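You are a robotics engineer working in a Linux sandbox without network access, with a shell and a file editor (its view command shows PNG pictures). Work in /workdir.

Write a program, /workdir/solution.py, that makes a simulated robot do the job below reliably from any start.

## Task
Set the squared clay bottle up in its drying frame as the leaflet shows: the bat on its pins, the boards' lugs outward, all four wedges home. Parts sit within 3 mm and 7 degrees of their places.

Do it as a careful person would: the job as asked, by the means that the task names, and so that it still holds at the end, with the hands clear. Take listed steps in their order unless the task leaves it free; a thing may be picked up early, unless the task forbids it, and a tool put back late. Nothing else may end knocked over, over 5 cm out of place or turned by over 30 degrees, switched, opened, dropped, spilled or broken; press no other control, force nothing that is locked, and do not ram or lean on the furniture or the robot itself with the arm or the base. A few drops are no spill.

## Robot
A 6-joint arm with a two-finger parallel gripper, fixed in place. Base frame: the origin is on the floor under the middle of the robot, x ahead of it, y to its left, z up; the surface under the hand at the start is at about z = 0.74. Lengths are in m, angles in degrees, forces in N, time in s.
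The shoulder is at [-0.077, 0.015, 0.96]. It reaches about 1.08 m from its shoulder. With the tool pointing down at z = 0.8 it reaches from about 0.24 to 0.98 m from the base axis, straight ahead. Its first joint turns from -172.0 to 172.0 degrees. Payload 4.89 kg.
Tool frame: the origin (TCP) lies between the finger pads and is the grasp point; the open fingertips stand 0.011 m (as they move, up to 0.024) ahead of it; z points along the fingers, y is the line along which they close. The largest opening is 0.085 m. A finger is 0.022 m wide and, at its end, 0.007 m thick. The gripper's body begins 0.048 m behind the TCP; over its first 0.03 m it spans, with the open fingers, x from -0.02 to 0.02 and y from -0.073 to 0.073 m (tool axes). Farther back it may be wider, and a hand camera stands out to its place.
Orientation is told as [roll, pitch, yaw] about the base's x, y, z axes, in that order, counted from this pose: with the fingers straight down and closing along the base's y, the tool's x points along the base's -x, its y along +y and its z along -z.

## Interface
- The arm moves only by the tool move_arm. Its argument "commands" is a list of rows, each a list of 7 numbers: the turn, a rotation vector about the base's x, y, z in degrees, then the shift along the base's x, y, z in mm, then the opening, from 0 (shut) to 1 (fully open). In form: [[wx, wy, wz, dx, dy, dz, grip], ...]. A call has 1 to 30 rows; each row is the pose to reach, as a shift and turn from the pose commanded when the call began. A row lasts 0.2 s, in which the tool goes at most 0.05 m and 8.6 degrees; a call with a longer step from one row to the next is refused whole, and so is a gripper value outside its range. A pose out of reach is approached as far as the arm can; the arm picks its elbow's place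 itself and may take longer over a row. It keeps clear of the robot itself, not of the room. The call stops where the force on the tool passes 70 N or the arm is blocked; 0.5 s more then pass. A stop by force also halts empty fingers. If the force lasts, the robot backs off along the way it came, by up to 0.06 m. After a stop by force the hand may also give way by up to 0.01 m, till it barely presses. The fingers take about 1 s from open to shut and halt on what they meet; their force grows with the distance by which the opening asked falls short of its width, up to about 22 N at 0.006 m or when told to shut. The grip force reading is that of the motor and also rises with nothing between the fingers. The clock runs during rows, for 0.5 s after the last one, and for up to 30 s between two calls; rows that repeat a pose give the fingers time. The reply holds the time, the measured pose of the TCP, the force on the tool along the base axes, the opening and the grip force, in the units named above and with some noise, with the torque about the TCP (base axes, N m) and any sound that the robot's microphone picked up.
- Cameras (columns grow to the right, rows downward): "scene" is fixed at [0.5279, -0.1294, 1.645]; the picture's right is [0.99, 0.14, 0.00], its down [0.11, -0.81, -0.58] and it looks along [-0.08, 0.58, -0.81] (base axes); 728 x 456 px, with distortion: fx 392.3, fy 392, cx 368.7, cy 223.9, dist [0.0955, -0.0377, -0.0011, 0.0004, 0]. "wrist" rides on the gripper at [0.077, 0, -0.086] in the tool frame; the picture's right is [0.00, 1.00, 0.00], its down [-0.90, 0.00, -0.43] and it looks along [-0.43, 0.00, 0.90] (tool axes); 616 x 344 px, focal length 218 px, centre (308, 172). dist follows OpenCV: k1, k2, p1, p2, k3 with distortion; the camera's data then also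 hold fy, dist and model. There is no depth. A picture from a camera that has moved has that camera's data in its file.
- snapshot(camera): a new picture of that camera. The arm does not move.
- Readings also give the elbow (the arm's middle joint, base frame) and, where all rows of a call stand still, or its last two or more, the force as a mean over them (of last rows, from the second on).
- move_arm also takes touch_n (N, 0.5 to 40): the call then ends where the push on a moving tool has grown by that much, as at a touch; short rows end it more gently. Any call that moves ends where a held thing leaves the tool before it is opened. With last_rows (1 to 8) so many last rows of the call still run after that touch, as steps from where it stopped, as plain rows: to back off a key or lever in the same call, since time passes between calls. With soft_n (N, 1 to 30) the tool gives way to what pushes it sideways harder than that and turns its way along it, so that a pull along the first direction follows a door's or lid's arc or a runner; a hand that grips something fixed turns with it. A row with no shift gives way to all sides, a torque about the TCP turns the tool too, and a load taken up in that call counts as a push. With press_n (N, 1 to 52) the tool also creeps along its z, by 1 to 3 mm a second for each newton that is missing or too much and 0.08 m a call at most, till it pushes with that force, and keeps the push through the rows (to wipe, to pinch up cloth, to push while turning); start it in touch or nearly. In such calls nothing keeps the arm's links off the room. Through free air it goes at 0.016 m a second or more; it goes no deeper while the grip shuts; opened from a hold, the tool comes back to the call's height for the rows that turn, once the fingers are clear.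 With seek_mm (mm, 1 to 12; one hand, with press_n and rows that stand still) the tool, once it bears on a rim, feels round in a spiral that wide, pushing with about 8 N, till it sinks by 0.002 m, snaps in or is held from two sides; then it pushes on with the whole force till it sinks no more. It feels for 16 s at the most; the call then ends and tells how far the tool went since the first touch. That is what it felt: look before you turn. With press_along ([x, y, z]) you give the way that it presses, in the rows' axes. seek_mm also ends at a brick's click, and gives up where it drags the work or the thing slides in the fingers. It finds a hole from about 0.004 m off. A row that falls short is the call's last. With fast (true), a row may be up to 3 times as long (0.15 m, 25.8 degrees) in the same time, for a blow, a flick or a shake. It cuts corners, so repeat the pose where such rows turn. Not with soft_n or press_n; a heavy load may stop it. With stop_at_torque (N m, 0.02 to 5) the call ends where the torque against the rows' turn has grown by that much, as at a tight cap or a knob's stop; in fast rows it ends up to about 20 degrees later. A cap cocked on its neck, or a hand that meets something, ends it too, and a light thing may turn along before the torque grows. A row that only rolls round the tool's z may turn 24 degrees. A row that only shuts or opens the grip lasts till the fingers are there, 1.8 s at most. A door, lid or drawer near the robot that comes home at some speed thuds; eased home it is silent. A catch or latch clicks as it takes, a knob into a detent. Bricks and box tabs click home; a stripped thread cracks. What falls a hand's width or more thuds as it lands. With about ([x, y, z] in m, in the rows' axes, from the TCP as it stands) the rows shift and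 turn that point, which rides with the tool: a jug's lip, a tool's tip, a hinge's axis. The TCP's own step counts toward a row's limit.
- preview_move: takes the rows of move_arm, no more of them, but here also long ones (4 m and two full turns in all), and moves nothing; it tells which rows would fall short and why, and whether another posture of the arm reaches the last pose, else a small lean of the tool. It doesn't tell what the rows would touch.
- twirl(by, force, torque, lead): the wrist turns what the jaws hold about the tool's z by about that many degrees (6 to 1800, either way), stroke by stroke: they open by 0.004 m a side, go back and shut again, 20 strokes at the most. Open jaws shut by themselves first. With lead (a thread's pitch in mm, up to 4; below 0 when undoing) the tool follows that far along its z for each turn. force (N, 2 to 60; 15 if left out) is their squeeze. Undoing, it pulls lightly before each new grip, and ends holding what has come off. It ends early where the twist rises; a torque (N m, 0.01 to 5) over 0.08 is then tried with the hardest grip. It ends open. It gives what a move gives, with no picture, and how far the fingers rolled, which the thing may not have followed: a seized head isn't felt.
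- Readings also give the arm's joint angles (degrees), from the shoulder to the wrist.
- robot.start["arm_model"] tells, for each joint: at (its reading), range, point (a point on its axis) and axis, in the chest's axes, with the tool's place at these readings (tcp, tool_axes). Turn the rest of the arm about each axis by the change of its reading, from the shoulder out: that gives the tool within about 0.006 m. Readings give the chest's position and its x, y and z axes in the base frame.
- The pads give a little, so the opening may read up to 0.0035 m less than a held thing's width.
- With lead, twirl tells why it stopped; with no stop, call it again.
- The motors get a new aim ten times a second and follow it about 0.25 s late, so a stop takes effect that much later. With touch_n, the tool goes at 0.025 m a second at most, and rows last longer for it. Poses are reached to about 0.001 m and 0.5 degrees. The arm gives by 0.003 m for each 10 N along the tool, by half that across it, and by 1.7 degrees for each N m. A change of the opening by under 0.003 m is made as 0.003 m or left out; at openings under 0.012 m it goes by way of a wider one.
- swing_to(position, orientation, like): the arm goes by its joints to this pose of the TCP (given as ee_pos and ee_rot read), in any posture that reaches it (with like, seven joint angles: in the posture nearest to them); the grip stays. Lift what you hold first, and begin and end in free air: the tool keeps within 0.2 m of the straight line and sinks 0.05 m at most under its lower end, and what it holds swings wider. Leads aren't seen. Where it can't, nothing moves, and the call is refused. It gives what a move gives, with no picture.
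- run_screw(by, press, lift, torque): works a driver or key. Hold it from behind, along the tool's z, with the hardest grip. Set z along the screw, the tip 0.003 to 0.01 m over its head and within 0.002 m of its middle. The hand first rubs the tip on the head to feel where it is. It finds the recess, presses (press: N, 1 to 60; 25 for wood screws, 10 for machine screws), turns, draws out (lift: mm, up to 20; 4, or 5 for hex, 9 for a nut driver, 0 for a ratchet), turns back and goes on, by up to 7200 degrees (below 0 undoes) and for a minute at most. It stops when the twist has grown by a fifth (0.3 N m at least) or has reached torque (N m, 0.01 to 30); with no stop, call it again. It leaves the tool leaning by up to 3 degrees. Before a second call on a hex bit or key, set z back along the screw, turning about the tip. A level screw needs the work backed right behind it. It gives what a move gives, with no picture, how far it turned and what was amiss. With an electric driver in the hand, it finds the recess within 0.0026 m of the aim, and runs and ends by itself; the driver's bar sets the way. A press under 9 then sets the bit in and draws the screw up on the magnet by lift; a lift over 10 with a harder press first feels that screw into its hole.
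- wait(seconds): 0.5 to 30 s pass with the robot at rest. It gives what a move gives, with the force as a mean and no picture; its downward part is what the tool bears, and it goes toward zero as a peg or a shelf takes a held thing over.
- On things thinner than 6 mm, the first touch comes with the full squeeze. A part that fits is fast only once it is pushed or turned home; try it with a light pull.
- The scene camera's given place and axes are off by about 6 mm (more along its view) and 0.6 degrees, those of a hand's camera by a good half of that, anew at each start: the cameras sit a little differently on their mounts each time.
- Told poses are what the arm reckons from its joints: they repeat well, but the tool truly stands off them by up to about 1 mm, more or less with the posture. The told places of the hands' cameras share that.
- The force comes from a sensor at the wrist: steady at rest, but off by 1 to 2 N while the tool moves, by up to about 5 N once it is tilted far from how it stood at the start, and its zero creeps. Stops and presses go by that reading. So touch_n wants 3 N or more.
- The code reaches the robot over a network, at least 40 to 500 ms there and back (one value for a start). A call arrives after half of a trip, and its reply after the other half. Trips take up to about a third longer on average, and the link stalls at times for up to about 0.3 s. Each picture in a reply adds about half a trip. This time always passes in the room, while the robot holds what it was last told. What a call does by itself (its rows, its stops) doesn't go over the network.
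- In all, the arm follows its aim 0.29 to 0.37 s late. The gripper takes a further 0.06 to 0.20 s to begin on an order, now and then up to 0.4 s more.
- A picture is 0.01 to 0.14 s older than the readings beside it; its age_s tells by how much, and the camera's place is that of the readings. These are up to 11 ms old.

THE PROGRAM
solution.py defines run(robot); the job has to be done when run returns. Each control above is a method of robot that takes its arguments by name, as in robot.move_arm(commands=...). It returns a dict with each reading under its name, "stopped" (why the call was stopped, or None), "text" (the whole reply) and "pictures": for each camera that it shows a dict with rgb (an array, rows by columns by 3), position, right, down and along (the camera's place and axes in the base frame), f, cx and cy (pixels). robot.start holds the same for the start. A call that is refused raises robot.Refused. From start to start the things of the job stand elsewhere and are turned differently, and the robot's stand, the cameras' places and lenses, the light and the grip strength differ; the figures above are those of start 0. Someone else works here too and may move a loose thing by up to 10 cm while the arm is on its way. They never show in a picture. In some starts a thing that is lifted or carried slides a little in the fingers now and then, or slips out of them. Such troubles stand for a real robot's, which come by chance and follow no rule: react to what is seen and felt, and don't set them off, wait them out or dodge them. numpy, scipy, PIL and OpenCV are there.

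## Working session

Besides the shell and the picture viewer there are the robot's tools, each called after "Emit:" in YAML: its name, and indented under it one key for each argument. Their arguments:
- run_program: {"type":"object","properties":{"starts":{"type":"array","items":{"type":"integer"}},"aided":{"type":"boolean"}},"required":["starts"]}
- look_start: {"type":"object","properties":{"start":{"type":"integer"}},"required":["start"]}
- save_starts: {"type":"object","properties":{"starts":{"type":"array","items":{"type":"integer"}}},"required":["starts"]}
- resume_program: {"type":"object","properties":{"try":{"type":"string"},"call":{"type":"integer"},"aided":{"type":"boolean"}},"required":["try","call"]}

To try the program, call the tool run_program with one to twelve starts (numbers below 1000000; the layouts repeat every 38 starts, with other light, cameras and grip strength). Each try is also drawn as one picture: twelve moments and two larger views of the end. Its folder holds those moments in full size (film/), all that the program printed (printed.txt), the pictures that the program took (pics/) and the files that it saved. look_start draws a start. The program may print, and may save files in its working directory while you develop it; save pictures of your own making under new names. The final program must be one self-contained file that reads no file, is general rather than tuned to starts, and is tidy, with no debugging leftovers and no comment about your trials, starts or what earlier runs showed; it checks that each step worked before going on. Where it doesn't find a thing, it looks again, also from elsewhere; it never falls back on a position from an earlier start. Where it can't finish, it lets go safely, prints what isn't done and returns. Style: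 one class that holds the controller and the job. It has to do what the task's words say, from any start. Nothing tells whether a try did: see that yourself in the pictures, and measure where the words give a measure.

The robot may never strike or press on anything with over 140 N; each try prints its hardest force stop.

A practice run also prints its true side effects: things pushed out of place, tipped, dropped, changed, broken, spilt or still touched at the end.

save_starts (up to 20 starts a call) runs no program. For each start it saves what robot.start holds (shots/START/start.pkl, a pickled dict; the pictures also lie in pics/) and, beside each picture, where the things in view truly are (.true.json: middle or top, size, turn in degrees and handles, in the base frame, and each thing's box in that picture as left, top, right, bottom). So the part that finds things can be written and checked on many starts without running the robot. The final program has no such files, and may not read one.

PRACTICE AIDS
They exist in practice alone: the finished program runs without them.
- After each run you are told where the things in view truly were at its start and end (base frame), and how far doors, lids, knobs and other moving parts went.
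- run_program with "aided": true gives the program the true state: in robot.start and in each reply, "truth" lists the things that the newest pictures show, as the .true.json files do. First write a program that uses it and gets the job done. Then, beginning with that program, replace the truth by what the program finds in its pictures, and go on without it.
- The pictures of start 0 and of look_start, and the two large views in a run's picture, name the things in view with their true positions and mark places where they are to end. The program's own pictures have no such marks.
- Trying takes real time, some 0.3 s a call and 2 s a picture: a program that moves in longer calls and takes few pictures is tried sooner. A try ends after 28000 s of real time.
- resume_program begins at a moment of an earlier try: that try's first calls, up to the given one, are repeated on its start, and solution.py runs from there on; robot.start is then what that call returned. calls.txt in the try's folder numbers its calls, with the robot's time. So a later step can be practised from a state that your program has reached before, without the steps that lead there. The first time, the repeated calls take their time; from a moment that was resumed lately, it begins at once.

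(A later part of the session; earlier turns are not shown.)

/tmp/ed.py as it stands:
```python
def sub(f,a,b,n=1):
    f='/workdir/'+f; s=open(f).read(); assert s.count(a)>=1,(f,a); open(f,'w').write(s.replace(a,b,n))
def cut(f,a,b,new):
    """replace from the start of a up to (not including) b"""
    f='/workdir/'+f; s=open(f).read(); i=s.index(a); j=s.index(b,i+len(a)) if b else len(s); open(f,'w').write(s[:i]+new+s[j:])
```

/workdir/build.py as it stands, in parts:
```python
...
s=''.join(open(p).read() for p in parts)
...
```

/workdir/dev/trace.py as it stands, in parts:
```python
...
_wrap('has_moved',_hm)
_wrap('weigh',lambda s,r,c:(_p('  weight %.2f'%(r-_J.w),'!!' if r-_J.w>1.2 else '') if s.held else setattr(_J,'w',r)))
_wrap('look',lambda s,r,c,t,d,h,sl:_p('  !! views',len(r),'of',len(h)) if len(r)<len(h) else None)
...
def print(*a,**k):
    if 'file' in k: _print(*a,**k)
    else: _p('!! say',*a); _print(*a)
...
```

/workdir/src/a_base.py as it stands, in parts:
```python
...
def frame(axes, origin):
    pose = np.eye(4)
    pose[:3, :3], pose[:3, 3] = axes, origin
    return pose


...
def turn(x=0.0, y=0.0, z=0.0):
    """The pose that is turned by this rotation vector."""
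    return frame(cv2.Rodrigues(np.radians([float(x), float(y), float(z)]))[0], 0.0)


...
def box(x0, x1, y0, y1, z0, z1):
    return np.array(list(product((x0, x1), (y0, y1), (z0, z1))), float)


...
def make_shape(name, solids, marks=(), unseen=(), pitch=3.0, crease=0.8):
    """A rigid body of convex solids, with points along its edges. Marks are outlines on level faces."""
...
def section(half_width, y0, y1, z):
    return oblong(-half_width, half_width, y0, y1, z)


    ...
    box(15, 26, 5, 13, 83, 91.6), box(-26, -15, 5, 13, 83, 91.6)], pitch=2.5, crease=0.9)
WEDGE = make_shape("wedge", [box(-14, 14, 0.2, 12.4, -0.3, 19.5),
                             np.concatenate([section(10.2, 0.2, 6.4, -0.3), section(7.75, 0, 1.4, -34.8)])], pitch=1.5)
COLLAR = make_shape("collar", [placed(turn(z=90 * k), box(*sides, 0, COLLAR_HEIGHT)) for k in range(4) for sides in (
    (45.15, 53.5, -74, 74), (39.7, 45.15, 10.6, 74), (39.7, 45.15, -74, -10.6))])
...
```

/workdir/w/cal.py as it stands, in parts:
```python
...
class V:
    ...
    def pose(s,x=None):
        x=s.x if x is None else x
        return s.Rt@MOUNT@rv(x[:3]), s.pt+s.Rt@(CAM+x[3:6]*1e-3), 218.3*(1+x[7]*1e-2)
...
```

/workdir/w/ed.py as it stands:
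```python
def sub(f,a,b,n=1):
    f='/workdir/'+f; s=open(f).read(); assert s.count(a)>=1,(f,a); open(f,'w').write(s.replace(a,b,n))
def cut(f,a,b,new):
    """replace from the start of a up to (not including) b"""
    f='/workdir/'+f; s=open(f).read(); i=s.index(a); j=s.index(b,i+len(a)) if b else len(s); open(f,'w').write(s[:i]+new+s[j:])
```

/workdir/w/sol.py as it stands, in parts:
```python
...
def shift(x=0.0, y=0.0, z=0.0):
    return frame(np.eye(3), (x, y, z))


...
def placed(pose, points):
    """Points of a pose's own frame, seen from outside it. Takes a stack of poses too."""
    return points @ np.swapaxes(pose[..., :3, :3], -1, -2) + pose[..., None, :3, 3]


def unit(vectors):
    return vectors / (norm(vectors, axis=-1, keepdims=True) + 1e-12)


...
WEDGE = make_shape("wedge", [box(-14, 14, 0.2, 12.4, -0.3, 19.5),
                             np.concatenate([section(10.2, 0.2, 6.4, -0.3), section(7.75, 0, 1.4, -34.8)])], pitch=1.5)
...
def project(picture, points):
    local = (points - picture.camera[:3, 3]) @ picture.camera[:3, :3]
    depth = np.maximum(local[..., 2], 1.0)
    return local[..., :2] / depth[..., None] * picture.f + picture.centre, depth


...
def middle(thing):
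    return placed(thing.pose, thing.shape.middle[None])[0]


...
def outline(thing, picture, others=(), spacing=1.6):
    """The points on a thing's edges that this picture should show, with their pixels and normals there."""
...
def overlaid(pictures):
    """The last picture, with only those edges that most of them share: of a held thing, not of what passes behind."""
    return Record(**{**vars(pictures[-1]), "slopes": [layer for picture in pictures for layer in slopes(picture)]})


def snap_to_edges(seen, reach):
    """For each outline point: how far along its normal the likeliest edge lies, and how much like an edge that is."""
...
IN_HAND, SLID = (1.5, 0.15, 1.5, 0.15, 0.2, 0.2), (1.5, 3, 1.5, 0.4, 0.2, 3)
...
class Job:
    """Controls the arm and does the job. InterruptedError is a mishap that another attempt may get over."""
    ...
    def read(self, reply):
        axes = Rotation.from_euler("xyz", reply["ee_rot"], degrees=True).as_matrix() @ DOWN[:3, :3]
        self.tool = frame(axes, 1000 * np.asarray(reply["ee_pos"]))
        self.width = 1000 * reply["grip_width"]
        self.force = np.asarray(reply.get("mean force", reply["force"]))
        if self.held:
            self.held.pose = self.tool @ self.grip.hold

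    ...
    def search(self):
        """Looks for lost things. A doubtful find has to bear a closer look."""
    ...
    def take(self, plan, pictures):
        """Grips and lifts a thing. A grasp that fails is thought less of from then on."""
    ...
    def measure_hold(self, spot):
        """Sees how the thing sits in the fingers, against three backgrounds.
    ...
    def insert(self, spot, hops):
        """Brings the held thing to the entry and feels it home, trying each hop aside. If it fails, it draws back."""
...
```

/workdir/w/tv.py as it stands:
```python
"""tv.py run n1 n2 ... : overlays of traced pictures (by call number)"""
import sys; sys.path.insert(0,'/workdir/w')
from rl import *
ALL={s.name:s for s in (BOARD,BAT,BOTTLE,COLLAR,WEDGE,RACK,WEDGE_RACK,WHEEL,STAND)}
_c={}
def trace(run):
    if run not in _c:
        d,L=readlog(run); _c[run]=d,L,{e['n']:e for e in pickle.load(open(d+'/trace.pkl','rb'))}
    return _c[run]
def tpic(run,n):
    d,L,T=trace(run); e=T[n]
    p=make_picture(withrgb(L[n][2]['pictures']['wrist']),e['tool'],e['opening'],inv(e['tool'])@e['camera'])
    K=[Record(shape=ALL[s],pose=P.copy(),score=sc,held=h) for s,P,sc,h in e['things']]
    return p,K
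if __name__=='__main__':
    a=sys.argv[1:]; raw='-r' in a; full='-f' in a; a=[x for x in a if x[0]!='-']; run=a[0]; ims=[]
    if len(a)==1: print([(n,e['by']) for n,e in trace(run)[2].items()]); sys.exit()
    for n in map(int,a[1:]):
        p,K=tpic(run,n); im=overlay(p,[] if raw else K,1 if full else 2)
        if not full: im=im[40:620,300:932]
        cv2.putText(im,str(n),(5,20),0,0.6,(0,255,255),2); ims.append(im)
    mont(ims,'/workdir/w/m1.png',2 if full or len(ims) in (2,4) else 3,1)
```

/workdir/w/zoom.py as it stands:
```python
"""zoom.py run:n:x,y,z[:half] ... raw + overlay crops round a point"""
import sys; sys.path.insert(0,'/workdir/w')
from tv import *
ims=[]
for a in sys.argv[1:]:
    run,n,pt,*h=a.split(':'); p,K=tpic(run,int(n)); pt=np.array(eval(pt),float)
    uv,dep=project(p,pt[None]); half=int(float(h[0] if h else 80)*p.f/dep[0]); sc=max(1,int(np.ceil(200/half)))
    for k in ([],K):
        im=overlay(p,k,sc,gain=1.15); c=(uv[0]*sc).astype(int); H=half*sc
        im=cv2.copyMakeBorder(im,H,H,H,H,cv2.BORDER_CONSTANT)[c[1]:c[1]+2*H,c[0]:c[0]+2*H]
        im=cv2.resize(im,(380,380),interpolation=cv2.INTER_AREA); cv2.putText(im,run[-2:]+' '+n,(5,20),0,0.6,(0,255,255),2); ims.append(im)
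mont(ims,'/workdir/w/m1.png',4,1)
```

```bash
cd /workdir && sed -i "s/if r-_J.w>1.2 else/if r-_J.w>1.9 else/" dev/trace.py && cat > w/tr.sh <<'E'
for d in /workdir/runs/$1_start*; do echo "== ${d##*start}"; tail -n +2 $d/trace.txt | grep -E '!!|end;|found' | grep -vE 'frame is set|!! search|weight 1\.[0-8]|SLID|dragged|make room|slipped|\(test\)' | sed -E 's/ chg \([^)]*\)//; s/ grasp \(.*\) out/ out/; s/ t[0-9]+\]/]/; s/\| missing \[\]//; s/ \([-0-9. ]+\|[-0-9. ]+\)$//' | cut -c1-130; done
E
bash w/tr.sh 029
```

```text
== 2001
[272]   feel () left 11.7 !!
[273]   feel (14.0, 1.2) left 12.5 !!
[274]   insert bat 1 False short 49.1 !!
[295] take board cost 14.1 to !! table out 2
[308] !! lose board[596, 237, 830] 0.70 L113 t97
[314] found board[607, 223, 746] 0.74 L111 t84 
[361] !! lose board[675, 240, 895] 0.63 L71 t30
[367] found board[681, 156, 767] 0.61 L22 t90~ 
[409]   feel () left 22.4 !!
[410]   insert board rack 1 False short 52.3 !!
[638] end; real 972 s, cpu 101 s, pictures 194, MB 311
== 2002
[77] !! lose board[682, 315, 892] 0.60 L99 t1
[83] found  | missing [('board', 1)]
[92] found board[806, 304, 766] 0.63 L12 t90~ 
[120] !! lose board[857, 212, 850] 0.62 L115 t0
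[127] found  | missing [('board', 1)]
[136] found board[679, 461, 805] 0.43 L1 t112~ 
[168] found  | missing [('board', 1)]
[194] found board[1106, 528, 814] 0.38 L7 t92~ 
[194]   !! views 0 of 2
[194] !! say Giving up: I can't find every board. Not done: board 1, board 2, bottle, board 3, board 4, collar, wedge 1, wedge 2, 
[195] end; real 725 s, cpu 324 s, pictures 74, MB 305
== 2003
[160] take bottle cost 10.2 to !! table out 1
[208]   kept 0.47 of 132 !!
[428] !! lose wedge[515, 515, 955] 0.55 L22 t1
[434] found wedge[406, 445, 746] 0.48 L55 t90 
[458] !! lose wedge[519, 518, 956] 0.54 L5 t0
[464] found wedge[521, 520, 894] 0.44 L15 t2~ 
[511] take wedge cost 9.3 to !! table out 1
[554] !! lose wedge[129, 739, 838] 0.58 L104 t0
[560] found wedge[80, 720, 746] 0.51 L42 t90 
[609] !! lose wedge[195, 770, 955] 0.50 L20 t0
[615] found wedge[-2, 871, 798] 0.50 L5 t48~ 
[630] found wedge[-34, 895, 754] 0.44 L4 t90 
[662] found wedge[-34, 894, 754] 0.48 L30 t90 
[668] !! lose wedge[-34, 894, 754] 0.48 L30 t90
[668] !! say Trying again: a wedge is not where it was.
[675] found wedge[-31, 892, 754] 0.47 L36 t90 
[681] take wedge cost 15.4 to !! table out 1
[722] !! lose wedge[12, 768, 857] 0.53 L96 t84
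[728] found wedge[-5, 753, 746] 0.44 L40 t90 
[752] !! lose wedge[251, 815, 836] 0.53 L83 t4
[760] found wedge[154, 948, 746] 0.52 L116 t90 
[786]   feel () left 34.3 !!
[787]   insert wedge rack 1 False short 65.7 !!
[797]   feel () left 34.3 !!
[799]   feel () left 34.2 !!
[848] end; real 1172 s, cpu 131 s, pictures 259, MB 310
== 2004
[41] !! lose bat[367, 630, 837] 0.62 Linf t0
[47] found bat[348, 674, 800] 0.60 Linf t13~ 
[210]   feel () left 22.7 !!
[211]   insert bat 1 False short 49.6 !!
[227] confirm board 2 3.2d/3.6 s0.56 !! RIVAL !!
[367] !! lose board[296, 435, 795] 0.64 L146 t84
[374] found board[297, 433, 746] 0.65 L116 t84 
[417] !! lose board[710, 350, 851] 0.51 L63 t0
[423] found board[704, 357, 810] 0.46 L2 t169~ 
[460]   feel (14.0, 1.2) left 6.9 !!
[486] !! lose collar[551, 621, 988] 0.52 Linf t0
[492] found collar[587, 537, 776] 0.51 Linf t19~ 
[590]   kept 0.06 of 65 !!
[591]   insert collar 1 False short 70.4 !!
[662] !! lose wedge[269, 740, 956] 0.55 L14 t1
[668] found wedge[142, 749, 754] 0.47 L38 t90 
[692] !! lose wedge[16, 779, 876] 0.47 L99 t0
[699] found wedge[19, 778, 776] 0.52 L4 t0 
[718] !! lose wedge[159, 741, 956] 0.53 L0 t0
[725] found wedge[212, 790, 754] 0.47 L39 t90 
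[731] take wedge cost 14.1 to !! table out 1
[746] !! lose wedge[116, 616, 782] 0.53 L115 t90
[753] found wedge[145, 637, 746] 0.49 L35 t90 
[781]   feel () left 34.5 !!
[782]   insert wedge rack 1 False short 66.1 !!
[821]   feel () left 31.8 !!
[822]   insert wedge rack 1 False short 66.1 !!
[826]   feel () left 34.1 !!
[827]   insert wedge rack 1 False short 65.7 !!
[833] !! say Trying again: the wedge is the wrong way round in the fingers.
[833] !! set aside 0
[890] end; real 1257 s, cpu 124 s, pictures 273, MB 310
== 2005
[41] !! lose bat[441, 628, 883] 0.68 Linf t0
[48] found bat[430, 660, 790] 0.71 Linf t5~ 
[312] take board cost 10.7 to !! table out 1
[324] !! lose board[576, 594, 835] 0.67 L183 t85
[330] found board[588, 592, 746] 0.66 L75 t84 
[336] take board cost 14.8 to !! table out 2
[353]   feel () left 12.7 !!
[505] !! lose wedge[392, 597, 1030] 0.62 L24 t0
[512] found wedge[357, 604, 746] 0.58 L51 t90 
[565] !! lose wedge[212, 680, 955] 0.58 L34 t0
[571] found wedge[269, 512, 746] 0.58 L16 t90 
[587] !! lose wedge[225, 617, 840] 0.58 L64 t52
[594] found wedge[235, 550, 746] 0.55 L47 t90 
[621]   feel () left 33.1 !!
[622]   insert wedge rack 1 False short 65.5 !!
[632]   feel () left 33.3 !!
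[634]   feel () left 33.0 !!
[679] take wedge cost 9.7 to !! table out 1
[689] !! lose wedge[281, 563, 774] 0.60 L104 t90
[696] found wedge[300, 574, 754] 0.59 L60 t90 
[744] !! lose wedge[276, 674, 956] 0.62 L41 t0
[750] found wedge[298, 494, 746] 0.53 L7 t90 
[797] !! lose wedge[156, 745, 837] 0.56 L13 t12
[803] found wedge[33, 738, 746] 0.59 L54 t90 
[829]   anchor 0.32 n142 0.0d/0.1 !!
[877] end; real 1186 s, cpu 116 s, pictures 261, MB 312
== 2006
[46] !! lose bat[485, 556, 838] 0.69 Linf t0
[53] found bat[487, 557, 812] 0.65 Linf t8~ 
[155] take board cost 10.1 to !! table out 1
[172] !! lose board[571, 371, 774] 0.63 L91 t84
[179] found board[566, 372, 746] 0.68 L139 t84 
[346] take board cost 10.5 to !! table out 1
[361] !! lose board[446, 290, 774] 0.59 L108 t84
[368] found board[456, 296, 746] 0.68 L143 t84 
[382]   weight 1.98 !!
[491]   feel () left 8.5 !!
[492]   feel (14.0, 1.2) left 9.3 !!
[551] !! lose wedge[175, 824, 955] 0.55 L4 t0
[558] found wedge[189, 632, 746] 0.54 L57 t90 
[620]   feel () left 33.9 !!
[621]   insert wedge rack 1 False short 65.9 !!
[629]   kept 0.38 of 109 !!
[630]   insert wedge rack 3 False short 66.4 !!
[640]   feel () left 33.9 !!
[642]   feel () left 34.4 !!
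[662] !! lose wedge[232, 723, 956] 0.60 L28 t0
[668] found wedge[173, 741, 746] 0.56 L80 t90 
[674] take wedge cost 13.7 to !! table out 1
[718] !! lose wedge[86, 772, 838] 0.60 L96 t0
[726] found wedge[158, 739, 746] 0.59 L50 t90 
[732] take wedge cost 13.2 to !! table out 1
[746] !! lose wedge[179, 699, 792] 0.62 L96 t98
[752] found wedge[185, 695, 746] 0.55 L44 t90 
[769] !! lose wedge[176, 743, 851] 0.62 L103 t93
[775] found wedge[200, 713, 746] 0.59 L67 t90 
[830]   kept 0.47 of 57 !!
[849] end; real 1257 s, cpu 155 s, pictures 253, MB 309
```

```bash
cd /workdir && cat > w/t_wins.py <<'E'
"""wedge into its rack: hold, hops and where the wedge then was seen"""
import sys,re; sys.path.insert(0,'/workdir/w')
from tv import *
import tv
for d in sys.argv[1:]:
    txt=open(d+'/trace.txt').read().split('\n'); on=False
    for l in txt:
        if re.search(r'take wedge .* to wedge rack',l) or 'set aside' in l: on=True; print(os.path.basename(d),l[:150])
        elif on and re.search('hold|insert|feel|anchor|lose|say',l): print('      ',l[:170])
        elif on and 'refit' in l: print('      ',l[:170]); on=False
        if 'lose' in l: on=False
E
python w/t_wins.py runs/029_start200[3456]
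```

```text
029_start2003 [538 t1192] take wedge cost 9.1 to wedge rack grasp (0.0 24.3 33.3 | 107.3 107.3 -33.8) out 1
       [554 t1229] !! lose wedge[129, 739, 838] 0.58 L104 t0
029_start2003 [566 t1258] take wedge cost 9.1 to wedge rack grasp (0.0 -13.6 30.6 | -100.8 -100.8 -41.8) out 1
       [584 t1296]   hold same 0.63 slid 0.71 (-0.1 -0.2 1.8 | 0.8 0.1 0.2) chg (0.1 -0.1 1.9 | 0.9 -0.3 0.3) w28.1 !! SLID
       [589 t1309]   insert wedge rack 1 True short -0.9 
       [597 t1327] refit True wedge[183, 772, 776] 0.50 L20 t0 moved (0.1 -0.4 -3.4 | 0.0 -0.0 1.4)
029_start2003 [710 t1602] take wedge cost 8.6 to wedge rack grasp (14.7 6.3 31.0 | -0.0 -135.0 -0.0) out 1
       [722 t1627] !! lose wedge[12, 768, 857] 0.53 L96 t84
029_start2003 [740 t1670] take wedge cost 10.0 to wedge rack grasp (0.0 27.7 23.9 | 87.3 -87.3 55.6) out 1
       [752 t1697] !! lose wedge[251, 815, 836] 0.53 L83 t4
029_start2003 [765 t1730] take wedge cost 9.5 to wedge rack grasp (0.0 27.4 27.5 | 94.2 94.2 -49.0) out 1
       [782 t1764]   hold same 0.44 slid 0.72 (-0.1 -3.9 -0.9 | 1.6 -0.2 -0.5) chg (-0.2 -3.9 -1.2 | 1.7 -0.1 -0.5) w28.1 !! SLID
       [786 t1772]   feel () left 34.3 !!
       [787 t1773]   insert wedge rack 1 False short 65.7 !!
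       [793 t1779]   hold same 0.72 slid 0.72 (-0.0 -0.1 0.1 | -0.6 -0.1 -0.1) chg (-0.1 -0.0 -0.0 | -0.0 0.1 -0.0) w28.1 
       [797 t1787]   feel () left 34.3 !!
       [799 t1791]   feel () left 34.2 !!
       [802 t1801]   insert wedge rack 3 True short -3.4 
       [809 t1814] refit True wedge[218, 791, 776] 0.48 L28 t0 moved (-0.2 2.3 -3.4 | -0.0 0.0 1.4)
029_start2004 [674 t1583] take wedge cost 8.3 to wedge rack grasp (16.4 6.3 24.1 | -0.0 -115.0 -0.0) out 1
       [692 t1623] !! lose wedge[16, 779, 876] 0.47 L99 t0
029_start2004 [759 t1786] take wedge cost 6.9 to wedge rack grasp (0.0 -11.7 33.3 | -107.3 107.3 33.8) out 1
       [777 t1826]   hold same 0.53 slid 0.83 (0.0 3.7 -1.8 | -1.5 -0.1 0.0) chg (0.3 3.7 -2.1 | -1.5 -0.8 0.0) w28.1 !! SLID
       [781 t1834]   feel () left 34.5 !!
       [782 t1836]   insert wedge rack 1 False short 66.1 !!
       [788 t1842]   hold same 0.83 slid 0.84 (0.0 0.1 -0.1 | 0.2 0.0 -0.1) chg (0.0 0.0 -0.0 | -0.0 0.0 -0.1) w28.1 
       [793 t1857]   insert wedge rack 3 True short -3.5 
       [800 t1869] refit True wedge[20, 779, 776] 0.42 L14 t12~ moved (-0.1 12.2 -1.5 | -2.8 17.9 -178.7)
029_start2004 [800 t1869] take wedge cost 7.4 to wedge rack grasp (0.0 -6.5 33.3 | -107.3 107.3 33.8) out 1
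       [817 t1906]   hold same 0.33 slid 0.62 (-0.8 6.5 -3.0 | 14.0 1.6 0.1) chg (-0.2 6.5 -3.0 | 14.0 0.4 0.1) w28.1 !! SLID
       [821 t1916]   feel () left 31.8 !!
       [822 t1918]   insert wedge rack 1 False short 66.1 !!
       [826 t1928]   feel () left 34.1 !!
       [827 t1929]   insert wedge rack 1 False short 65.7 !!
       [833 t1936] !! say Trying again: the wedge is the wrong way round in the fingers.
029_start2004 [833 t1936] !! set aside 0
       [840 t1945]   hold same 0.52 slid 0.60 (-0.0 -1.0 -0.4 | -0.8 -0.0 -0.3) chg (0.3 -1.1 -0.3 | -0.8 -0.7 -0.2) w28.1 slid
       [845 t1959]   insert wedge rack 1 True short -3.6 
       [852 t1971] refit True wedge[123, 860, 776] 0.56 L14 t0 moved (0.3 0.4 -3.7 | -0.0 0.1 0.5)
029_start2005 [577 t1285] take wedge cost 8.8 to wedge rack grasp (0.0 -13.6 30.6 | -100.8 100.8 41.8) out 1
       [587 t1307] !! lose wedge[225, 617, 840] 0.58 L64 t52
029_start2005 [600 t1340] take wedge cost 8.1 to wedge rack grasp (0.0 27.4 27.5 | 94.2 94.2 -49.0) out 1
       [617 t1372]   hold same 0.68 slid 0.85 (0.0 -3.4 -0.8 | 1.4 0.2 0.2) chg (0.3 -3.5 -1.1 | 1.4 -0.2 0.5) w28.1 !! SLID
       [621 t1379]   feel () left 33.1 !!
       [622 t1381]   insert wedge rack 1 False short 65.5 !!
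       [628 t1387]   hold same 0.85 slid 0.85 (0.0 0.1 -0.0 | 0.2 0.0 0.1) chg (0.0 0.0 0.0 | 0.0 0.1 0.1) w28.1 
       [632 t1394]   feel () left 33.3 !!
       [634 t1399]   feel () left 33.0 !!
       [637 t1409]   insert wedge rack 3 True short -4.4 
       [644 t1422] refit True wedge[165, 784, 776] 0.59 L38 t0 moved (0.3 0.9 -3.7 | -0.0 0.0 -0.1)
029_start2005 [702 t1554] take wedge cost 6.7 to wedge rack grasp (14.7 6.3 31.0 | -0.0 -135.0 -0.0) out 1
       [719 t1586]   hold same 0.49 slid 0.49 (-1.4 -0.0 -2.4 | 0.0 2.6 0.1) chg (0.0 0.0 0.0 | 0.0 0.0 0.1) w12.8 
       [724 t1599]   insert wedge rack 1 True short -3.6 
       [732 t1615] refit True wedge[152, 738, 776] 0.62 L41 t0 moved (0.0 -0.7 -3.7 | -0.0 0.0 0.2)
029_start2005 [755 t1669] take wedge cost 9.0 to wedge rack grasp (0.0 -13.6 30.6 | -100.8 100.8 41.8) out 1
       [772 t1701]   hold same 0.22 slid 0.84 (-0.9 9.3 -1.2 | 12.8 1.6 0.6) chg (-0.3 9.3 -1.3 | 12.8 0.3 0.5) w28.1 !! SLID
       [777 t1717]   insert wedge rack 1 True short -3.4 
       [784 t1729] refit True wedge[153, 743, 776] 0.56 L13 t0 moved (0.3 -0.7 -3.7 | 0.0 -0.0 0.3)
029_start2005 [784 t1729] take wedge cost 7.7 to wedge rack grasp (12.8 6.3 33.7 | -0.0 -145.0 -0.0) out 1
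       [797 t1757] !! lose wedge[156, 745, 837] 0.56 L13 t12
029_start2005 [809 t1784] take wedge cost 9.2 to wedge rack grasp (0.0 29.5 23.9 | 87.3 87.3 -55.6) out 1
       [827 t1818]   hold same 0.56 slid 0.79 (0.1 -3.3 -0.5 | 1.7 0.4 0.5) chg (0.3 -3.3 -1.1 | 1.8 0.0 0.6) w28.1 !! SLID
       [829 t1822]   anchor 0.32 n142 0.0d/0.1 !!
       [832 t1832]   insert wedge rack 1 True short -3.7 
       [839 t1845] refit True wedge[151, 734, 776] 0.64 L41 t0 moved (-0.5 3.3 -3.7 | -0.0 0.0 -0.3)
029_start2006 [598 t1452] take wedge cost 6.9 to wedge rack grasp (0.0 26.2 30.6 | 100.8 100.8 -41.8) out 1
       [616 t1492]   hold same 0.60 slid 0.81 (-0.0 -3.5 -1.4 | 1.1 0.0 0.0) chg (0.3 -3.4 -1.6 | 1.1 -0.2 0.4) w28.0 !! SLID
       [620 t1500]   feel () left 33.9 !!
       [621 t1501]   insert wedge rack 1 False short 65.9 !!
       [627 t1508]   hold same 0.82 slid 0.82 (0.0 0.0 -0.0 | -0.1 0.0 0.1) chg (-0.1 0.0 -0.0 | 0.0 0.1 -0.2) w28.0 
       [630 t1514]   insert wedge rack 3 False short 66.4 !!
       [636 t1520]   hold same 0.44 slid 0.73 (0.0 0.9 -1.2 | 1.7 0.0 0.1) chg (0.1 1.0 -1.5 | 1.8 0.1 0.3) w28.0 !! SLID
       [640 t1528]   feel () left 33.9 !!
       [642 t1532]   feel () left 34.4 !!
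       [645 t1543]   insert wedge rack 5 True short -3.6 
       [652 t1556] refit True wedge[82, 767, 776] 0.60 L28 t0 moved (-0.8 0.9 -3.6 | 0.0 0.1 -0.7)
029_start2006 [702 t1664] take wedge cost 6.9 to wedge rack grasp (0.0 -13.6 30.6 | -100.8 -100.8 -41.8) out 1
       [718 t1699] !! lose wedge[86, 772, 838] 0.60 L96 t0
029_start2006 [758 t1802] take wedge cost 8.1 to wedge rack grasp (0.0 27.7 23.9 | 87.3 -87.3 55.6) out 1
       [769 t1829] !! lose wedge[176, 743, 851] 0.62 L103 t93
029_start2006 [781 t1860] take wedge cost 6.8 to wedge rack grasp (0.0 26.2 30.6 | 100.8 -100.8 41.8) out 1
       [798 t1894]   hold same 0.50 slid 0.73 (0.2 0.7 0.1 | 1.0 0.1 0.8) chg (0.1 1.0 -0.1 | 1.1 -0.0 0.4) w28.0 slid
       [803 t1908]   insert wedge rack 1 True short -0.9 
       [811 t1927] refit True wedge[82, 767, 776] 0.62 L28 t0 moved (-0.1 0.3 -3.6 | 0.0 0.1 0.6)
```

```bash
cd /workdir && cat > w/t_truth.py <<'E'
"""held thing: model against truth (aided runs), in the thing's frame, at each measure_hold"""
import sys,re; sys.path.insert(0,'/workdir/w')
from tv import *
import tv
NAME={'wedge':'red wedge','board':'drying board','collar':'wooden collar','bat':'slotted bat','bottle':'squared clay bottle'}
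CEN={'wedge':[0,6.3,-7.3],'board':[0,4,58],'collar':[0,0,8],'bat':[0,0,-13.5],'bottle':[0,0,75]}
kinds=sys.argv[1].split(',')
for d in sys.argv[2:]:
    d=os.path.abspath(d); tv._c.clear(); _,L,T=trace(d); txt=open(d+'/trace.txt').read().split('\n')
    for l in txt:
        if ' take ' in l: take=re.search(r'to (.*) grasp \(([^|]*)',l)
        if 'hold same' not in l: continue
        n=int(re.match(r'\[(\d+)',l)[1]); K=tpic(d,n)[1]; h=[k for k in K if k.held][0]
        if h.shape.name not in kinds: continue
        c=placed(h.pose,np.array([CEN[h.shape.name]],float))[0]
        tr=[t for t in L[n][2].get('truth') or [] if t['name']==NAME[h.shape.name]]
        if not tr: print(n,'no truth'); continue
        t=min(tr,key=lambda t:norm(np.array(t['centre'])*1e3-c)); e=(np.array(t['centre'])*1e3-c)@h.pose[:3,:3]
        print(os.path.basename(d)[-4:],n,h.shape.name,take[1][:10],take[2],'truth-model',e.round(1),'tilt',t.get('tilt'),re.search(r'hold same.*?\)',l)[0][5:])
E
python w/t_truth.py wedge runs/029_start200[3456] | cut -c1-170
```

```text
2003 397 wedge collar 0.0 13.0 27.5  truth-model [-0.   1.   0.1] tilt 0 same 0.46 slid 0.48 (-0.1 -0.4 -0.5 | -0.3 -0.1 -0.4)
2003 493 wedge collar 0.0 13.0 27.5  truth-model [-0.2  0.4  0.1] tilt 0 same 0.52 slid 0.53 (-0.0 -0.2 -0.2 | 0.3 0.0 0.0)
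2003 527 wedge !! table 0.0 25.3 6.0  truth-model [ 0.2  0.8 -0.5] tilt 90 same 0.53 slid 0.56 (-0.0 -1.1 0.8 | -1.0 0.1 0.0)
2003 584 wedge wedge rack 0.0 -13.6 30.6  truth-model [-0.2 -0.4 -1.8] tilt 0 same 0.63 slid 0.71 (-0.1 -0.2 1.8 | 0.8 0.1 0.2)
2003 699 wedge !! table 14.0 6.3 6.0  truth-model [ 0.4 -0.5 -0.6] tilt 90 same 0.51 slid 0.52 (0.2 -0.0 0.1 | 0.0 -0.0 0.0)
2003 782 wedge wedge rack 0.0 27.4 27.5  truth-model [0.7 3.9 0. ] tilt 0 same 0.44 slid 0.72 (-0.1 -3.9 -0.9 | 1.6 -0.2 -0.5)
2003 793 wedge wedge rack 0.0 27.4 27.5  truth-model [0.5 3.6 0. ] tilt 2 same 0.72 slid 0.72 (-0.0 -0.1 0.1 | -0.6 -0.1 -0.1)
2003 827 wedge collar 0.0 13.0 27.5  truth-model [-0.5 -1.4  1.1] tilt 0 same 0.49 slid 0.60 (0.1 0.7 -1.0 | 0.7 0.1 0.1)
2004 554 wedge collar 0.0 13.0 27.5  truth-model [0.5 0.9 0.6] tilt 3 same 0.45 slid 0.58 (-0.2 0.3 -0.4 | 2.6 0.1 -0.5)
2004 588 wedge collar 0.0 13.0 27.5  truth-model [-0.1  0.7 -0.1] tilt 0 same 0.56 slid 0.58 (-0.0 -0.4 -0.4 | -0.3 -0.0 -0.2)
2004 597 wedge collar 0.0 13.0 27.5  truth-model [0.1 0.4 0.4] tilt 1 same 0.22 slid 0.63 (-0.0 -0.0 -4.2 | 1.2 -0.1 -0.3)
2004 633 wedge collar 0.0 13.0 27.5  truth-model [-0.5 -0.1  0.3] tilt 0 same 0.58 slid 0.63 (-0.0 0.6 -1.0 | 0.4 0.1 0.2)
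2004 777 wedge wedge rack 0.0 -11.7 33.3  truth-model [ 0.  -4.4  1. ] tilt 1 same 0.53 slid 0.83 (0.0 3.7 -1.8 | -1.5 -0.1 0.0)
2004 788 wedge wedge rack 0.0 -11.7 33.3  truth-model [ 0.3 -4.3  0.8] tilt 2 same 0.83 slid 0.84 (0.0 0.1 -0.1 | 0.2 0.0 -0.1)
2004 817 wedge wedge rack 0.0 -6.5 33.3  truth-model [-0.3 -8.1  3.2] tilt 1 same 0.33 slid 0.62 (-0.8 6.5 -3.0 | 14.0 1.6 0.1)
2004 840 wedge wedge rack 0.0 -6.5 33.3  truth-model [0.2 1.8 0.1] tilt 0 same 0.52 slid 0.60 (-0.0 -1.0 -0.4 | -0.8 -0.0 -0.3)
2004 869 wedge collar 0.0 13.0 27.5  truth-model [-0.2 -0.3  0.5] tilt 0 same 0.20 slid 0.50 (0.2 0.2 -3.6 | 1.1 -0.3 0.4)
2005 478 wedge collar 0.0 13.0 27.5  truth-model [ 0.5 -0.3 -0.4] tilt 0 same 0.67 slid 0.69 (0.0 -0.4 -0.7 | 0.3 0.1 0.1)
2005 535 wedge collar 0.0 13.0 27.5  truth-model [-0.1 -0.1 -0.2] tilt 0 same 0.66 slid 0.71 (0.1 -0.3 -0.8 | 0.1 0.2 0.5)
2005 617 wedge wedge rack 0.0 27.4 27.5  truth-model [-0.3  3.5  0.7] tilt 0 same 0.68 slid 0.85 (0.0 -3.4 -0.8 | 1.4 0.2 0.2)
2005 628 wedge wedge rack 0.0 27.4 27.5  truth-model [0.5 3.3 1.6] tilt 1 same 0.85 slid 0.85 (0.0 0.1 -0.0 | 0.2 0.0 0.1)
2005 662 wedge collar 0.0 13.0 27.5  truth-model [-0.9 -0.3  0.1] tilt 0 same 0.71 slid 0.71 (0.0 -0.2 -0.3 | 0.2 0.0 0.0)
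2005 719 wedge wedge rack 14.7 6.3 31.0  truth-model [-0.1 -0.3  0.3] tilt 0 same 0.49 slid 0.49 (-1.4 -0.0 -2.4 | 0.0 2.6 0.1)
2005 772 wedge wedge rack 0.0 -13.6 30.6  truth-model [-0.4 -1.3  1. ] tilt 12 same 0.22 slid 0.84 (-0.9 9.3 -1.2 | 12.8 1.6 0.6)
2005 827 wedge wedge rack 0.0 29.5 23.9  truth-model [0.2 3.1 0.8] tilt 0 same 0.56 slid 0.79 (0.1 -3.3 -0.5 | 1.7 0.4 0.5)
2005 856 wedge collar 0.0 13.0 27.5  truth-model [0.1 0.  0.1] tilt 0 same 0.59 slid 0.59 (0.0 -0.1 -0.3 | 0.2 0.0 0.1)
2006 487 wedge collar 0.0 13.0 27.5  truth-model [-0.  -0.   0.3] tilt 0 same 0.54 slid 0.58 (0.0 -0.3 0.0 | 0.3 0.0 0.1)
2006 521 wedge collar 0.0 13.0 27.5  truth-model [-0.   0.5  0.3] tilt 0 same 0.58 slid 0.57 (-0.0 -0.1 0.0 | -0.1 -0.0 -0.0)
2006 582 wedge collar 0.0 13.0 27.5  truth-model [ 0.7 -0.3 -0.2] tilt 0 same 0.65 slid 0.71 (-0.0 0.5 -0.6 | 0.3 -0.0 -0.0)
2006 616 wedge wedge rack 0.0 26.2 30.6  truth-model [-0.2  3.5  0.3] tilt 0 same 0.60 slid 0.81 (-0.0 -3.5 -1.4 | 1.1 0.0 0.0)
2006 627 wedge wedge rack 0.0 26.2 30.6  truth-model [-0.2  3.2  0.9] tilt 1 same 0.82 slid 0.82 (0.0 0.0 -0.0 | -0.1 0.0 0.1)
2006 636 wedge wedge rack 0.0 26.2 30.6  truth-model [-0.1  2.6  0.4] tilt 1 same 0.44 slid 0.73 (0.0 0.9 -1.2 | 1.7 0.0 0.1)
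2006 691 wedge !! table 0.0 -16.1 -9.1  truth-model [-0.5 -0.4 -0.1] tilt 90 same 0.54 slid 0.59 (-0.1 0.9 0.4 | -2.6 -0.1 0.3)
2006 798 wedge wedge rack 0.0 26.2 30.6  truth-model [-0.2 -0.  -1.9] tilt 2 same 0.50 slid 0.73 (0.2 0.7 0.1 | 1.0 0.1 0.8)
2006 828 wedge collar 0.0 13.0 27.5  truth-model [-0.4  0.9 -0.5] tilt 2 same 0.31 slid 0.47 (0.0 -0.2 -1.9 | 0.2 0.1 0.2)
```

```bash
cd /workdir && python - <<'E'
import sys; sys.path.insert(0,'/workdir/w')
from tv import *
import subprocess
a=[]
for run,n in (('029_start2005',617),('029_start2005',619),('029_start2004',777),('029_start2003',584)):
    h=[k for k in tpic(run,n)[1] if k.held][0]; a.append('%s:%d:%s:45'%(run,n,','.join('%.0f'%v for v in middle(h))))
subprocess.run(['python','w/zoom.py']+a)
E
```

```text
(no output)
```

View /workdir/w/m1.png

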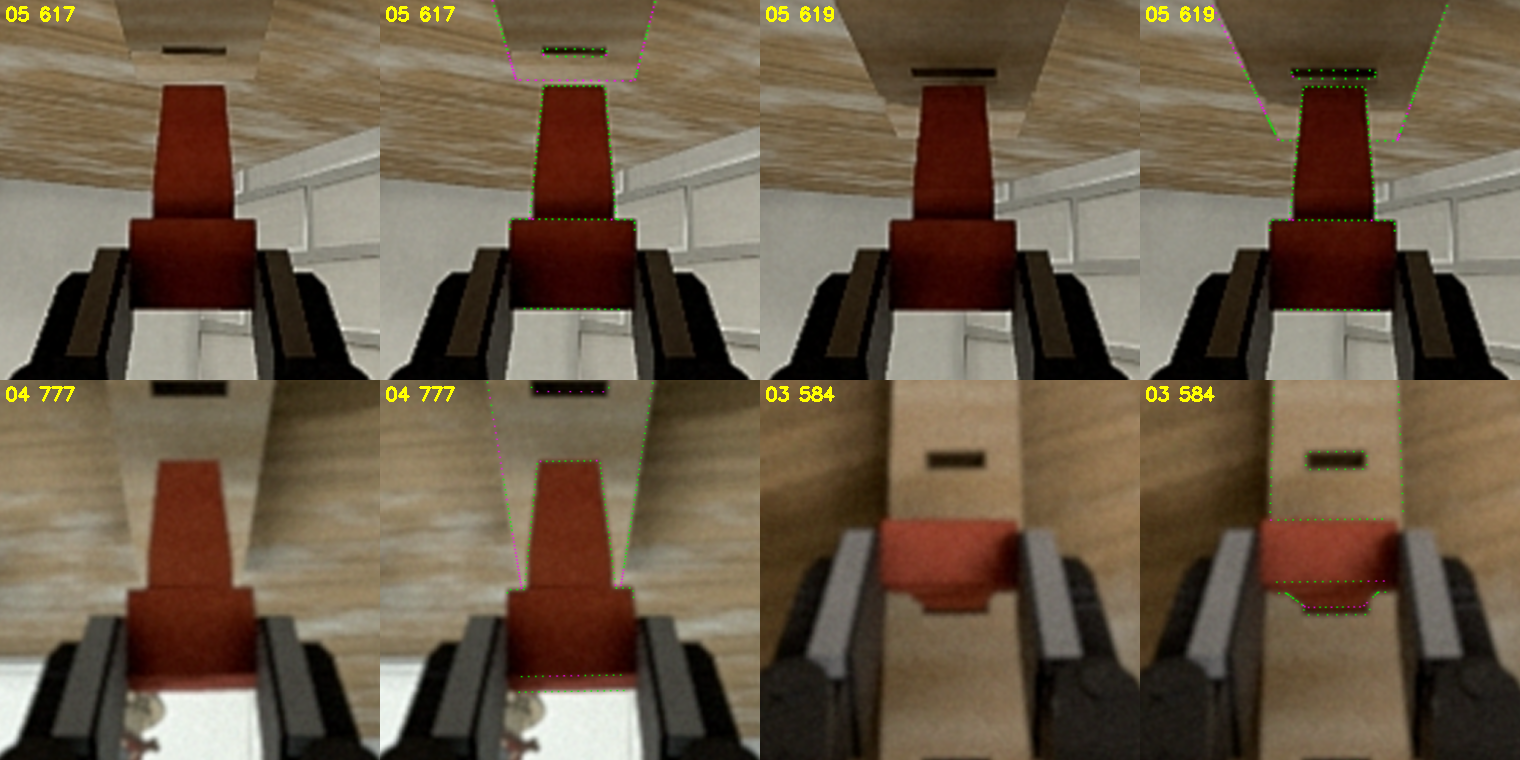

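```bash
cd /workdir && cat > w/t_wsize.py <<'E'
import sys,re,collections; sys.path.insert(0,'/workdir/w')
from tv import *
import tv
R=collections.defaultdict(list)
for d in sys.argv[1:]:
    d=os.path.abspath(d); tv._c.clear(); _,L,T=trace(d); txt=open(d+'/trace.txt').read().split('\n')
    for l in txt:
        if ' take ' in l: take=re.search(r'to (.*) grasp \(([^|]*)',l)
        if 'hold same' not in l: continue
        n=int(re.match(r'\[(\d+)',l)[1]); ns=[m for m in T if m<=n][-3:]; K=tpic(d,n)[1]; h=[k for k in K if k.held][0]
        if h.shape is not WEDGE: continue
        p=overlaid([tpic(d,m)[0] for m in ns]); c=placed(h.pose,np.array([[0,6.3,-7.3]]))[0]
        t=min([t for t in L[n][2]['truth'] if t['name']=='red wedge'],key=lambda t:norm(np.array(t['centre'])*1e3-c))
        ray=unit(c-p.camera[:3,3]); e=(np.array(t['centre'])*1e3-c)@ray; h.pose=shift(*ray*e)@h.pose
        own=ray@h.pose[:3,:3]
        if abs(own[1])<.85: continue
        seen=outline(h,p,[]); off,m=snap_to_edges(seen,3); P=WEDGE.points[seen.index]; W=placed(h.pose,P); dep=project(p,W)[1]
        out={}
        for name,sel,dirv in (('head side',(np.abs(P[:,0])>13.9)&(np.abs(WEDGE.along[seen.index][:,2])>.9),None),('head top',(P[:,2]>19.4)&(np.abs(P[:,0])<13),(0,0,1)),('shoulder',(np.abs(P[:,2]+.3)<.01)&(np.abs(P[:,0])<13.9),(0,0,-1)),
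              ('blade up',(P[:,2]<-2)&(P[:,2]>-15),None),('blade low',(P[:,2]<-20)&(P[:,2]>-34),None),('tip',(P[:,2]<-34.7)&(np.abs(P[:,0])<7),(0,0,-1))):
            sel=sel&(m>.4)
            if sel.sum()<3: continue
            D=np.array([[np.sign(x),0,0] for x in P[sel,0]]) if dirv is None else np.tile(dirv,(sel.sum(),1))
            g=((project(p,W[sel]+D@h.pose[:3,:3].T)[0]-seen.pixels[sel])*seen.normals[sel]).sum(1); v=off[sel]/g
            out[name]=np.mean([np.median(v[k]) for k in (P[sel,0]>0,P[sel,0]<0) if k.any()]); R[name].append(out[name])
        print(d[-4:],n,'view',own.round(2),'depth %.0f shift %.1f'%(dep.mean(),e),{k:round(float(v),2) for k,v in out.items()},t['size'] if not R['s'] else ''); R['s']=[0]
for k,v in R.items(): print(k,np.median(v).round(2))
E
python w/t_wsize.py runs/029_start200[13456]
```

```text
2003 782 view [-0.01 -0.99 -0.11] depth 138 shift -3.9 {'head side': -0.48, 'head top': -0.75, 'shoulder': 0.23, 'blade up': -0.6, 'blade low': -0.61, 'tip': -0.66} [0.028, 0.013, 0.054]
2003 793 view [-0.01 -0.99 -0.11] depth 139 shift -3.6 {'head side': -0.43, 'head top': -0.76, 'shoulder': 0.22, 'blade up': -0.64, 'blade low': -0.68, 'tip': -0.7} 
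2004 777 view [ 0.    0.9  -0.43] depth 142 shift -4.4 {'head side': -0.45, 'head top': -0.72, 'shoulder': 0.23, 'blade up': -0.41, 'blade low': -0.49, 'tip': -0.85} 
2004 788 view [ 0.    0.9  -0.43] depth 142 shift -4.2 {'head side': -0.42, 'head top': -0.66, 'shoulder': 0.27, 'blade up': -0.4, 'blade low': -0.42, 'tip': -0.86} 
2004 840 view [-0.02 -0.88 -0.48] depth 140 shift -1.6 {'head side': -0.45, 'head top': -0.48, 'shoulder': -0.32, 'blade up': -0.49, 'blade low': -0.43, 'tip': -0.07} 
2005 617 view [-0.02 -0.99 -0.14] depth 140 shift -3.5 {'head side': -0.24, 'head top': -0.56, 'shoulder': 0.14, 'blade up': -0.36, 'blade low': -0.38, 'tip': -0.62} 
2005 628 view [-0.02 -0.99 -0.14] depth 140 shift -3.5 {'head side': -0.23, 'head top': -0.58, 'shoulder': 0.09, 'blade up': -0.41, 'blade low': -0.39, 'tip': -0.55} 
2005 772 view [ 0.02  0.86 -0.5 ] depth 150 shift -1.6 {'head top': -0.41, 'shoulder': -0.19, 'blade up': -0.29, 'blade low': -0.35, 'tip': -0.28} 
2005 827 view [-0.02 -1.    0.02] depth 137 shift -3.1 {'head side': -0.33, 'head top': -0.63, 'shoulder': 0.06, 'blade up': -0.39, 'blade low': -0.38, 'tip': -0.31} 
2006 616 view [-0.01 -0.95 -0.31] depth 145 shift -3.4 {'head side': -0.2, 'head top': -0.52, 'shoulder': 0.11, 'blade up': -0.44, 'blade low': -0.34, 'tip': -0.37} 
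2006 627 view [-0.01 -0.95 -0.31] depth 145 shift -3.3 {'head side': -0.18, 'head top': -0.51, 'shoulder': 0.12, 'blade up': -0.4, 'blade low': -0.35, 'tip': -0.34} 
2006 636 view [-0.02 -0.96 -0.29] depth 145 shift -2.6 {'head side': -0.16, 'head top': -0.26, 'shoulder': 0.21, 'blade up': -0.32, 'blade low': -0.32, 'tip': -0.25} 
2006 691 view [-0.01  1.    0.01] depth 132 shift -0.4 {'head side': 0.08, 'head top': -0.13, 'shoulder': 0.13, 'blade up': -0.21, 'tip': -0.35} 
head side -0.28
head top -0.56
shoulder 0.13
blade up -0.4
blade low -0.39
tip -0.37
s 0.0
```

```bash
cd /workdir && cat > w/t_hold2.py <<'E'
"""re-runs the first measure_hold of each carry with the current code; errors against the truth (aided runs)"""
import sys,re; sys.path.insert(0,'/workdir/w')
from tv import *
import tv
NAME={'wedge':'red wedge','board':'drying board','collar':'wooden collar','bat':'slotted bat','bottle':'squared clay bottle'}
CEN={'wedge':[0,6.3,-7.5],'board':[0,4,58],'collar':[0,0,8],'bat':[0,0,-13.5],'bottle':[0,0,75]}
kinds=sys.argv[1].split(','); E=[]
def P6(s): v=np.array(s.replace('|',' ').split(),float); return frame(turn(*v[3:])[:3,:3],v[:3])
for d in sys.argv[2:]:
    d=os.path.abspath(d); tv._c.clear(); _,L,T=trace(d); txt=open(d+'/trace.txt').read().split('\n'); first=False
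    for l in txt:
        if ' take ' in l: take=re.search(r'to (.*) grasp \(([^|]*)',l); first=True
        if '  there' in l: n0=int(re.match(r'\[(\d+)',l)[1])
        if 'hold same' not in l or not first: continue
        first=False; n=int(re.match(r'\[(\d+)',l)[1]); p,K=tpic(d,n); h=[k for k in K if k.held][0]; old=h.pose
        if h.shape.name not in kinds: continue
        p0,K0=tpic(d,n0); origin=min([k for k in K0 if k.shape is h.shape],key=lambda k:norm(middle(k)-p0.tool[:3,3])).pose
        pics=iter([tpic(d,m)[0] for m in [m for m in T if m<=n][-3:]])
        J=Job.__new__(Job); J.things=K; J.held=h; J.grip=Record(hold=inv(p.tool)@h.pose@inv(P6(re.search(r'chg \((.*?)\)',l)[1])),origin=origin,slid=False)
        J.tour=lambda:[0]*3; J.follow=lambda *a:0; J.snap=lambda:next(pics); J.check_anchor=lambda *a:0; h0=p.tool@J.grip.hold
        try: r=J.measure_hold(Record(anchor=0))
        except InterruptedError as e: print(e); r=[]
        tr=[t for t in L[n][2].get('truth') or [] if t['name']==NAME[h.shape.name]]
        if not tr: continue
        def err(pose):
            c=placed(pose,np.array([CEN[h.shape.name]],float))[0]
            return (np.array(min(tr,key=lambda t:norm(np.array(t['centre'])*1e3-c))['centre'])*1e3-c)@pose[:3,:3]
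        E.append([err(h0),err(old),err(h.pose)])
        if max(norm(e[:2]) for e in E[-1][1:])>1.5: print(os.path.basename(d)[-4:],n,h.shape.name,take[1][:10],take[2],'blind',E[-1][0].round(1),'old',E[-1][1].round(1),'new',E[-1][2].round(1),len(r))
E=np.array(E); print(len(E),'rms blind/old/new\n',np.sqrt((E**2).mean(0)),'\nmean\n',E.mean(0))
E
python - <<'E'
import sys; sys.path.insert(0,'/workdir/w')
from ed import sub,cut
cut('src/a_base.py','WEDGE = make_shape(','COLLAR = make_shape','''WEDGE = make_shape("wedge", [box(-13.75, 13.75, 0.3, 12.3, -0.4, 19.1),
                             np.concatenate([section(9.85, 0.3, 6.3, -0.4), section(7.4, 0.1, 1.3, -34.5)])], pitch=1.5)
''')
E
python build.py log drop trace; python w/t_hold2.py wedge runs/029_start200[13456] &  python w/t_hold2.py board,collar,bat,bottle runs/029_start200[13456] > /tmp/o2.txt; wait; cat /tmp/o2.txt
```

```text
2013 lines
2001 512 wedge collar 0.0 13.0 27.5  blind [-0.5 -0.6  0.6] old [-0.5 -0.5  0.5] new [-0.5 -1.6 -1. ] 2
2001 546 wedge collar 0.0 13.0 27.5  blind [-0.4 -0.4 -2.7] old [-0.4 -0.7  0.1] new [-0.4 -1.7 -1.1] 1
2003 782 wedge wedge rack 0.0 27.4 27.5  blind [ 0.6  0.2 -0.7] old [0.7 3.9 0.2] new [ 0.7  2.5 -0. ] 2
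2004 777 wedge wedge rack 0.0 -11.7 33.3  blind [ 0.4 -0.8 -1. ] old [ 0.  -4.4  1.2] new [ 0.  -2.5  0.3] 2
2004 817 wedge wedge rack 0.0 -6.5 33.3  blind [-0.5 -0.5  0.1] old [-0.3 -8.1  3.4] new [-0.2 -7.3  2.5] 2
2005 617 wedge wedge rack 0.0 27.4 27.5  blind [-0.1  0.2 -0. ] old [-0.3  3.5  0.9] new [-0.4  0.1  0.3] 1
2005 662 wedge collar 0.0 13.0 27.5  blind [-0.7 -0.3  0.3] old [-0.9 -0.3  0.3] new [-0.9 -1.5 -1.1] 2
2005 827 wedge wedge rack 0.0 29.5 23.9  blind [0.4 0.  0.2] old [0.2 3.1 1. ] new [ 0.1 -0.1  1.3] 2
2006 616 wedge wedge rack 0.0 26.2 30.6  blind [ 0.   0.2 -0.9] old [-0.2  3.5  0.5] new [-0.2  0.1 -0.6] 1
32 rms blind/old/new
 [[0.41 1.73 1.05]
 [0.41 2.11 0.94]
 [0.4  1.6  0.99]] 
mean
 [[-0.02  0.39 -0.21]
 [-0.05  0.02  0.39]
 [-0.05 -0.44 -0.19]]
2005 352 board !! table 0.0 -12.5 93.2  blind [1.1 2.5 0. ] old [1.2 1.1 1.2] new [1.3 1.  1.2] 1
58 rms blind/old/new
 [[0.45 0.79 1.54]
 [0.39 0.52 0.57]
 [0.39 0.52 0.58]] 
mean
 [[-0.02  0.15 -0.41]
 [-0.06 -0.    0.08]
 [-0.05 -0.02  0.07]]
```

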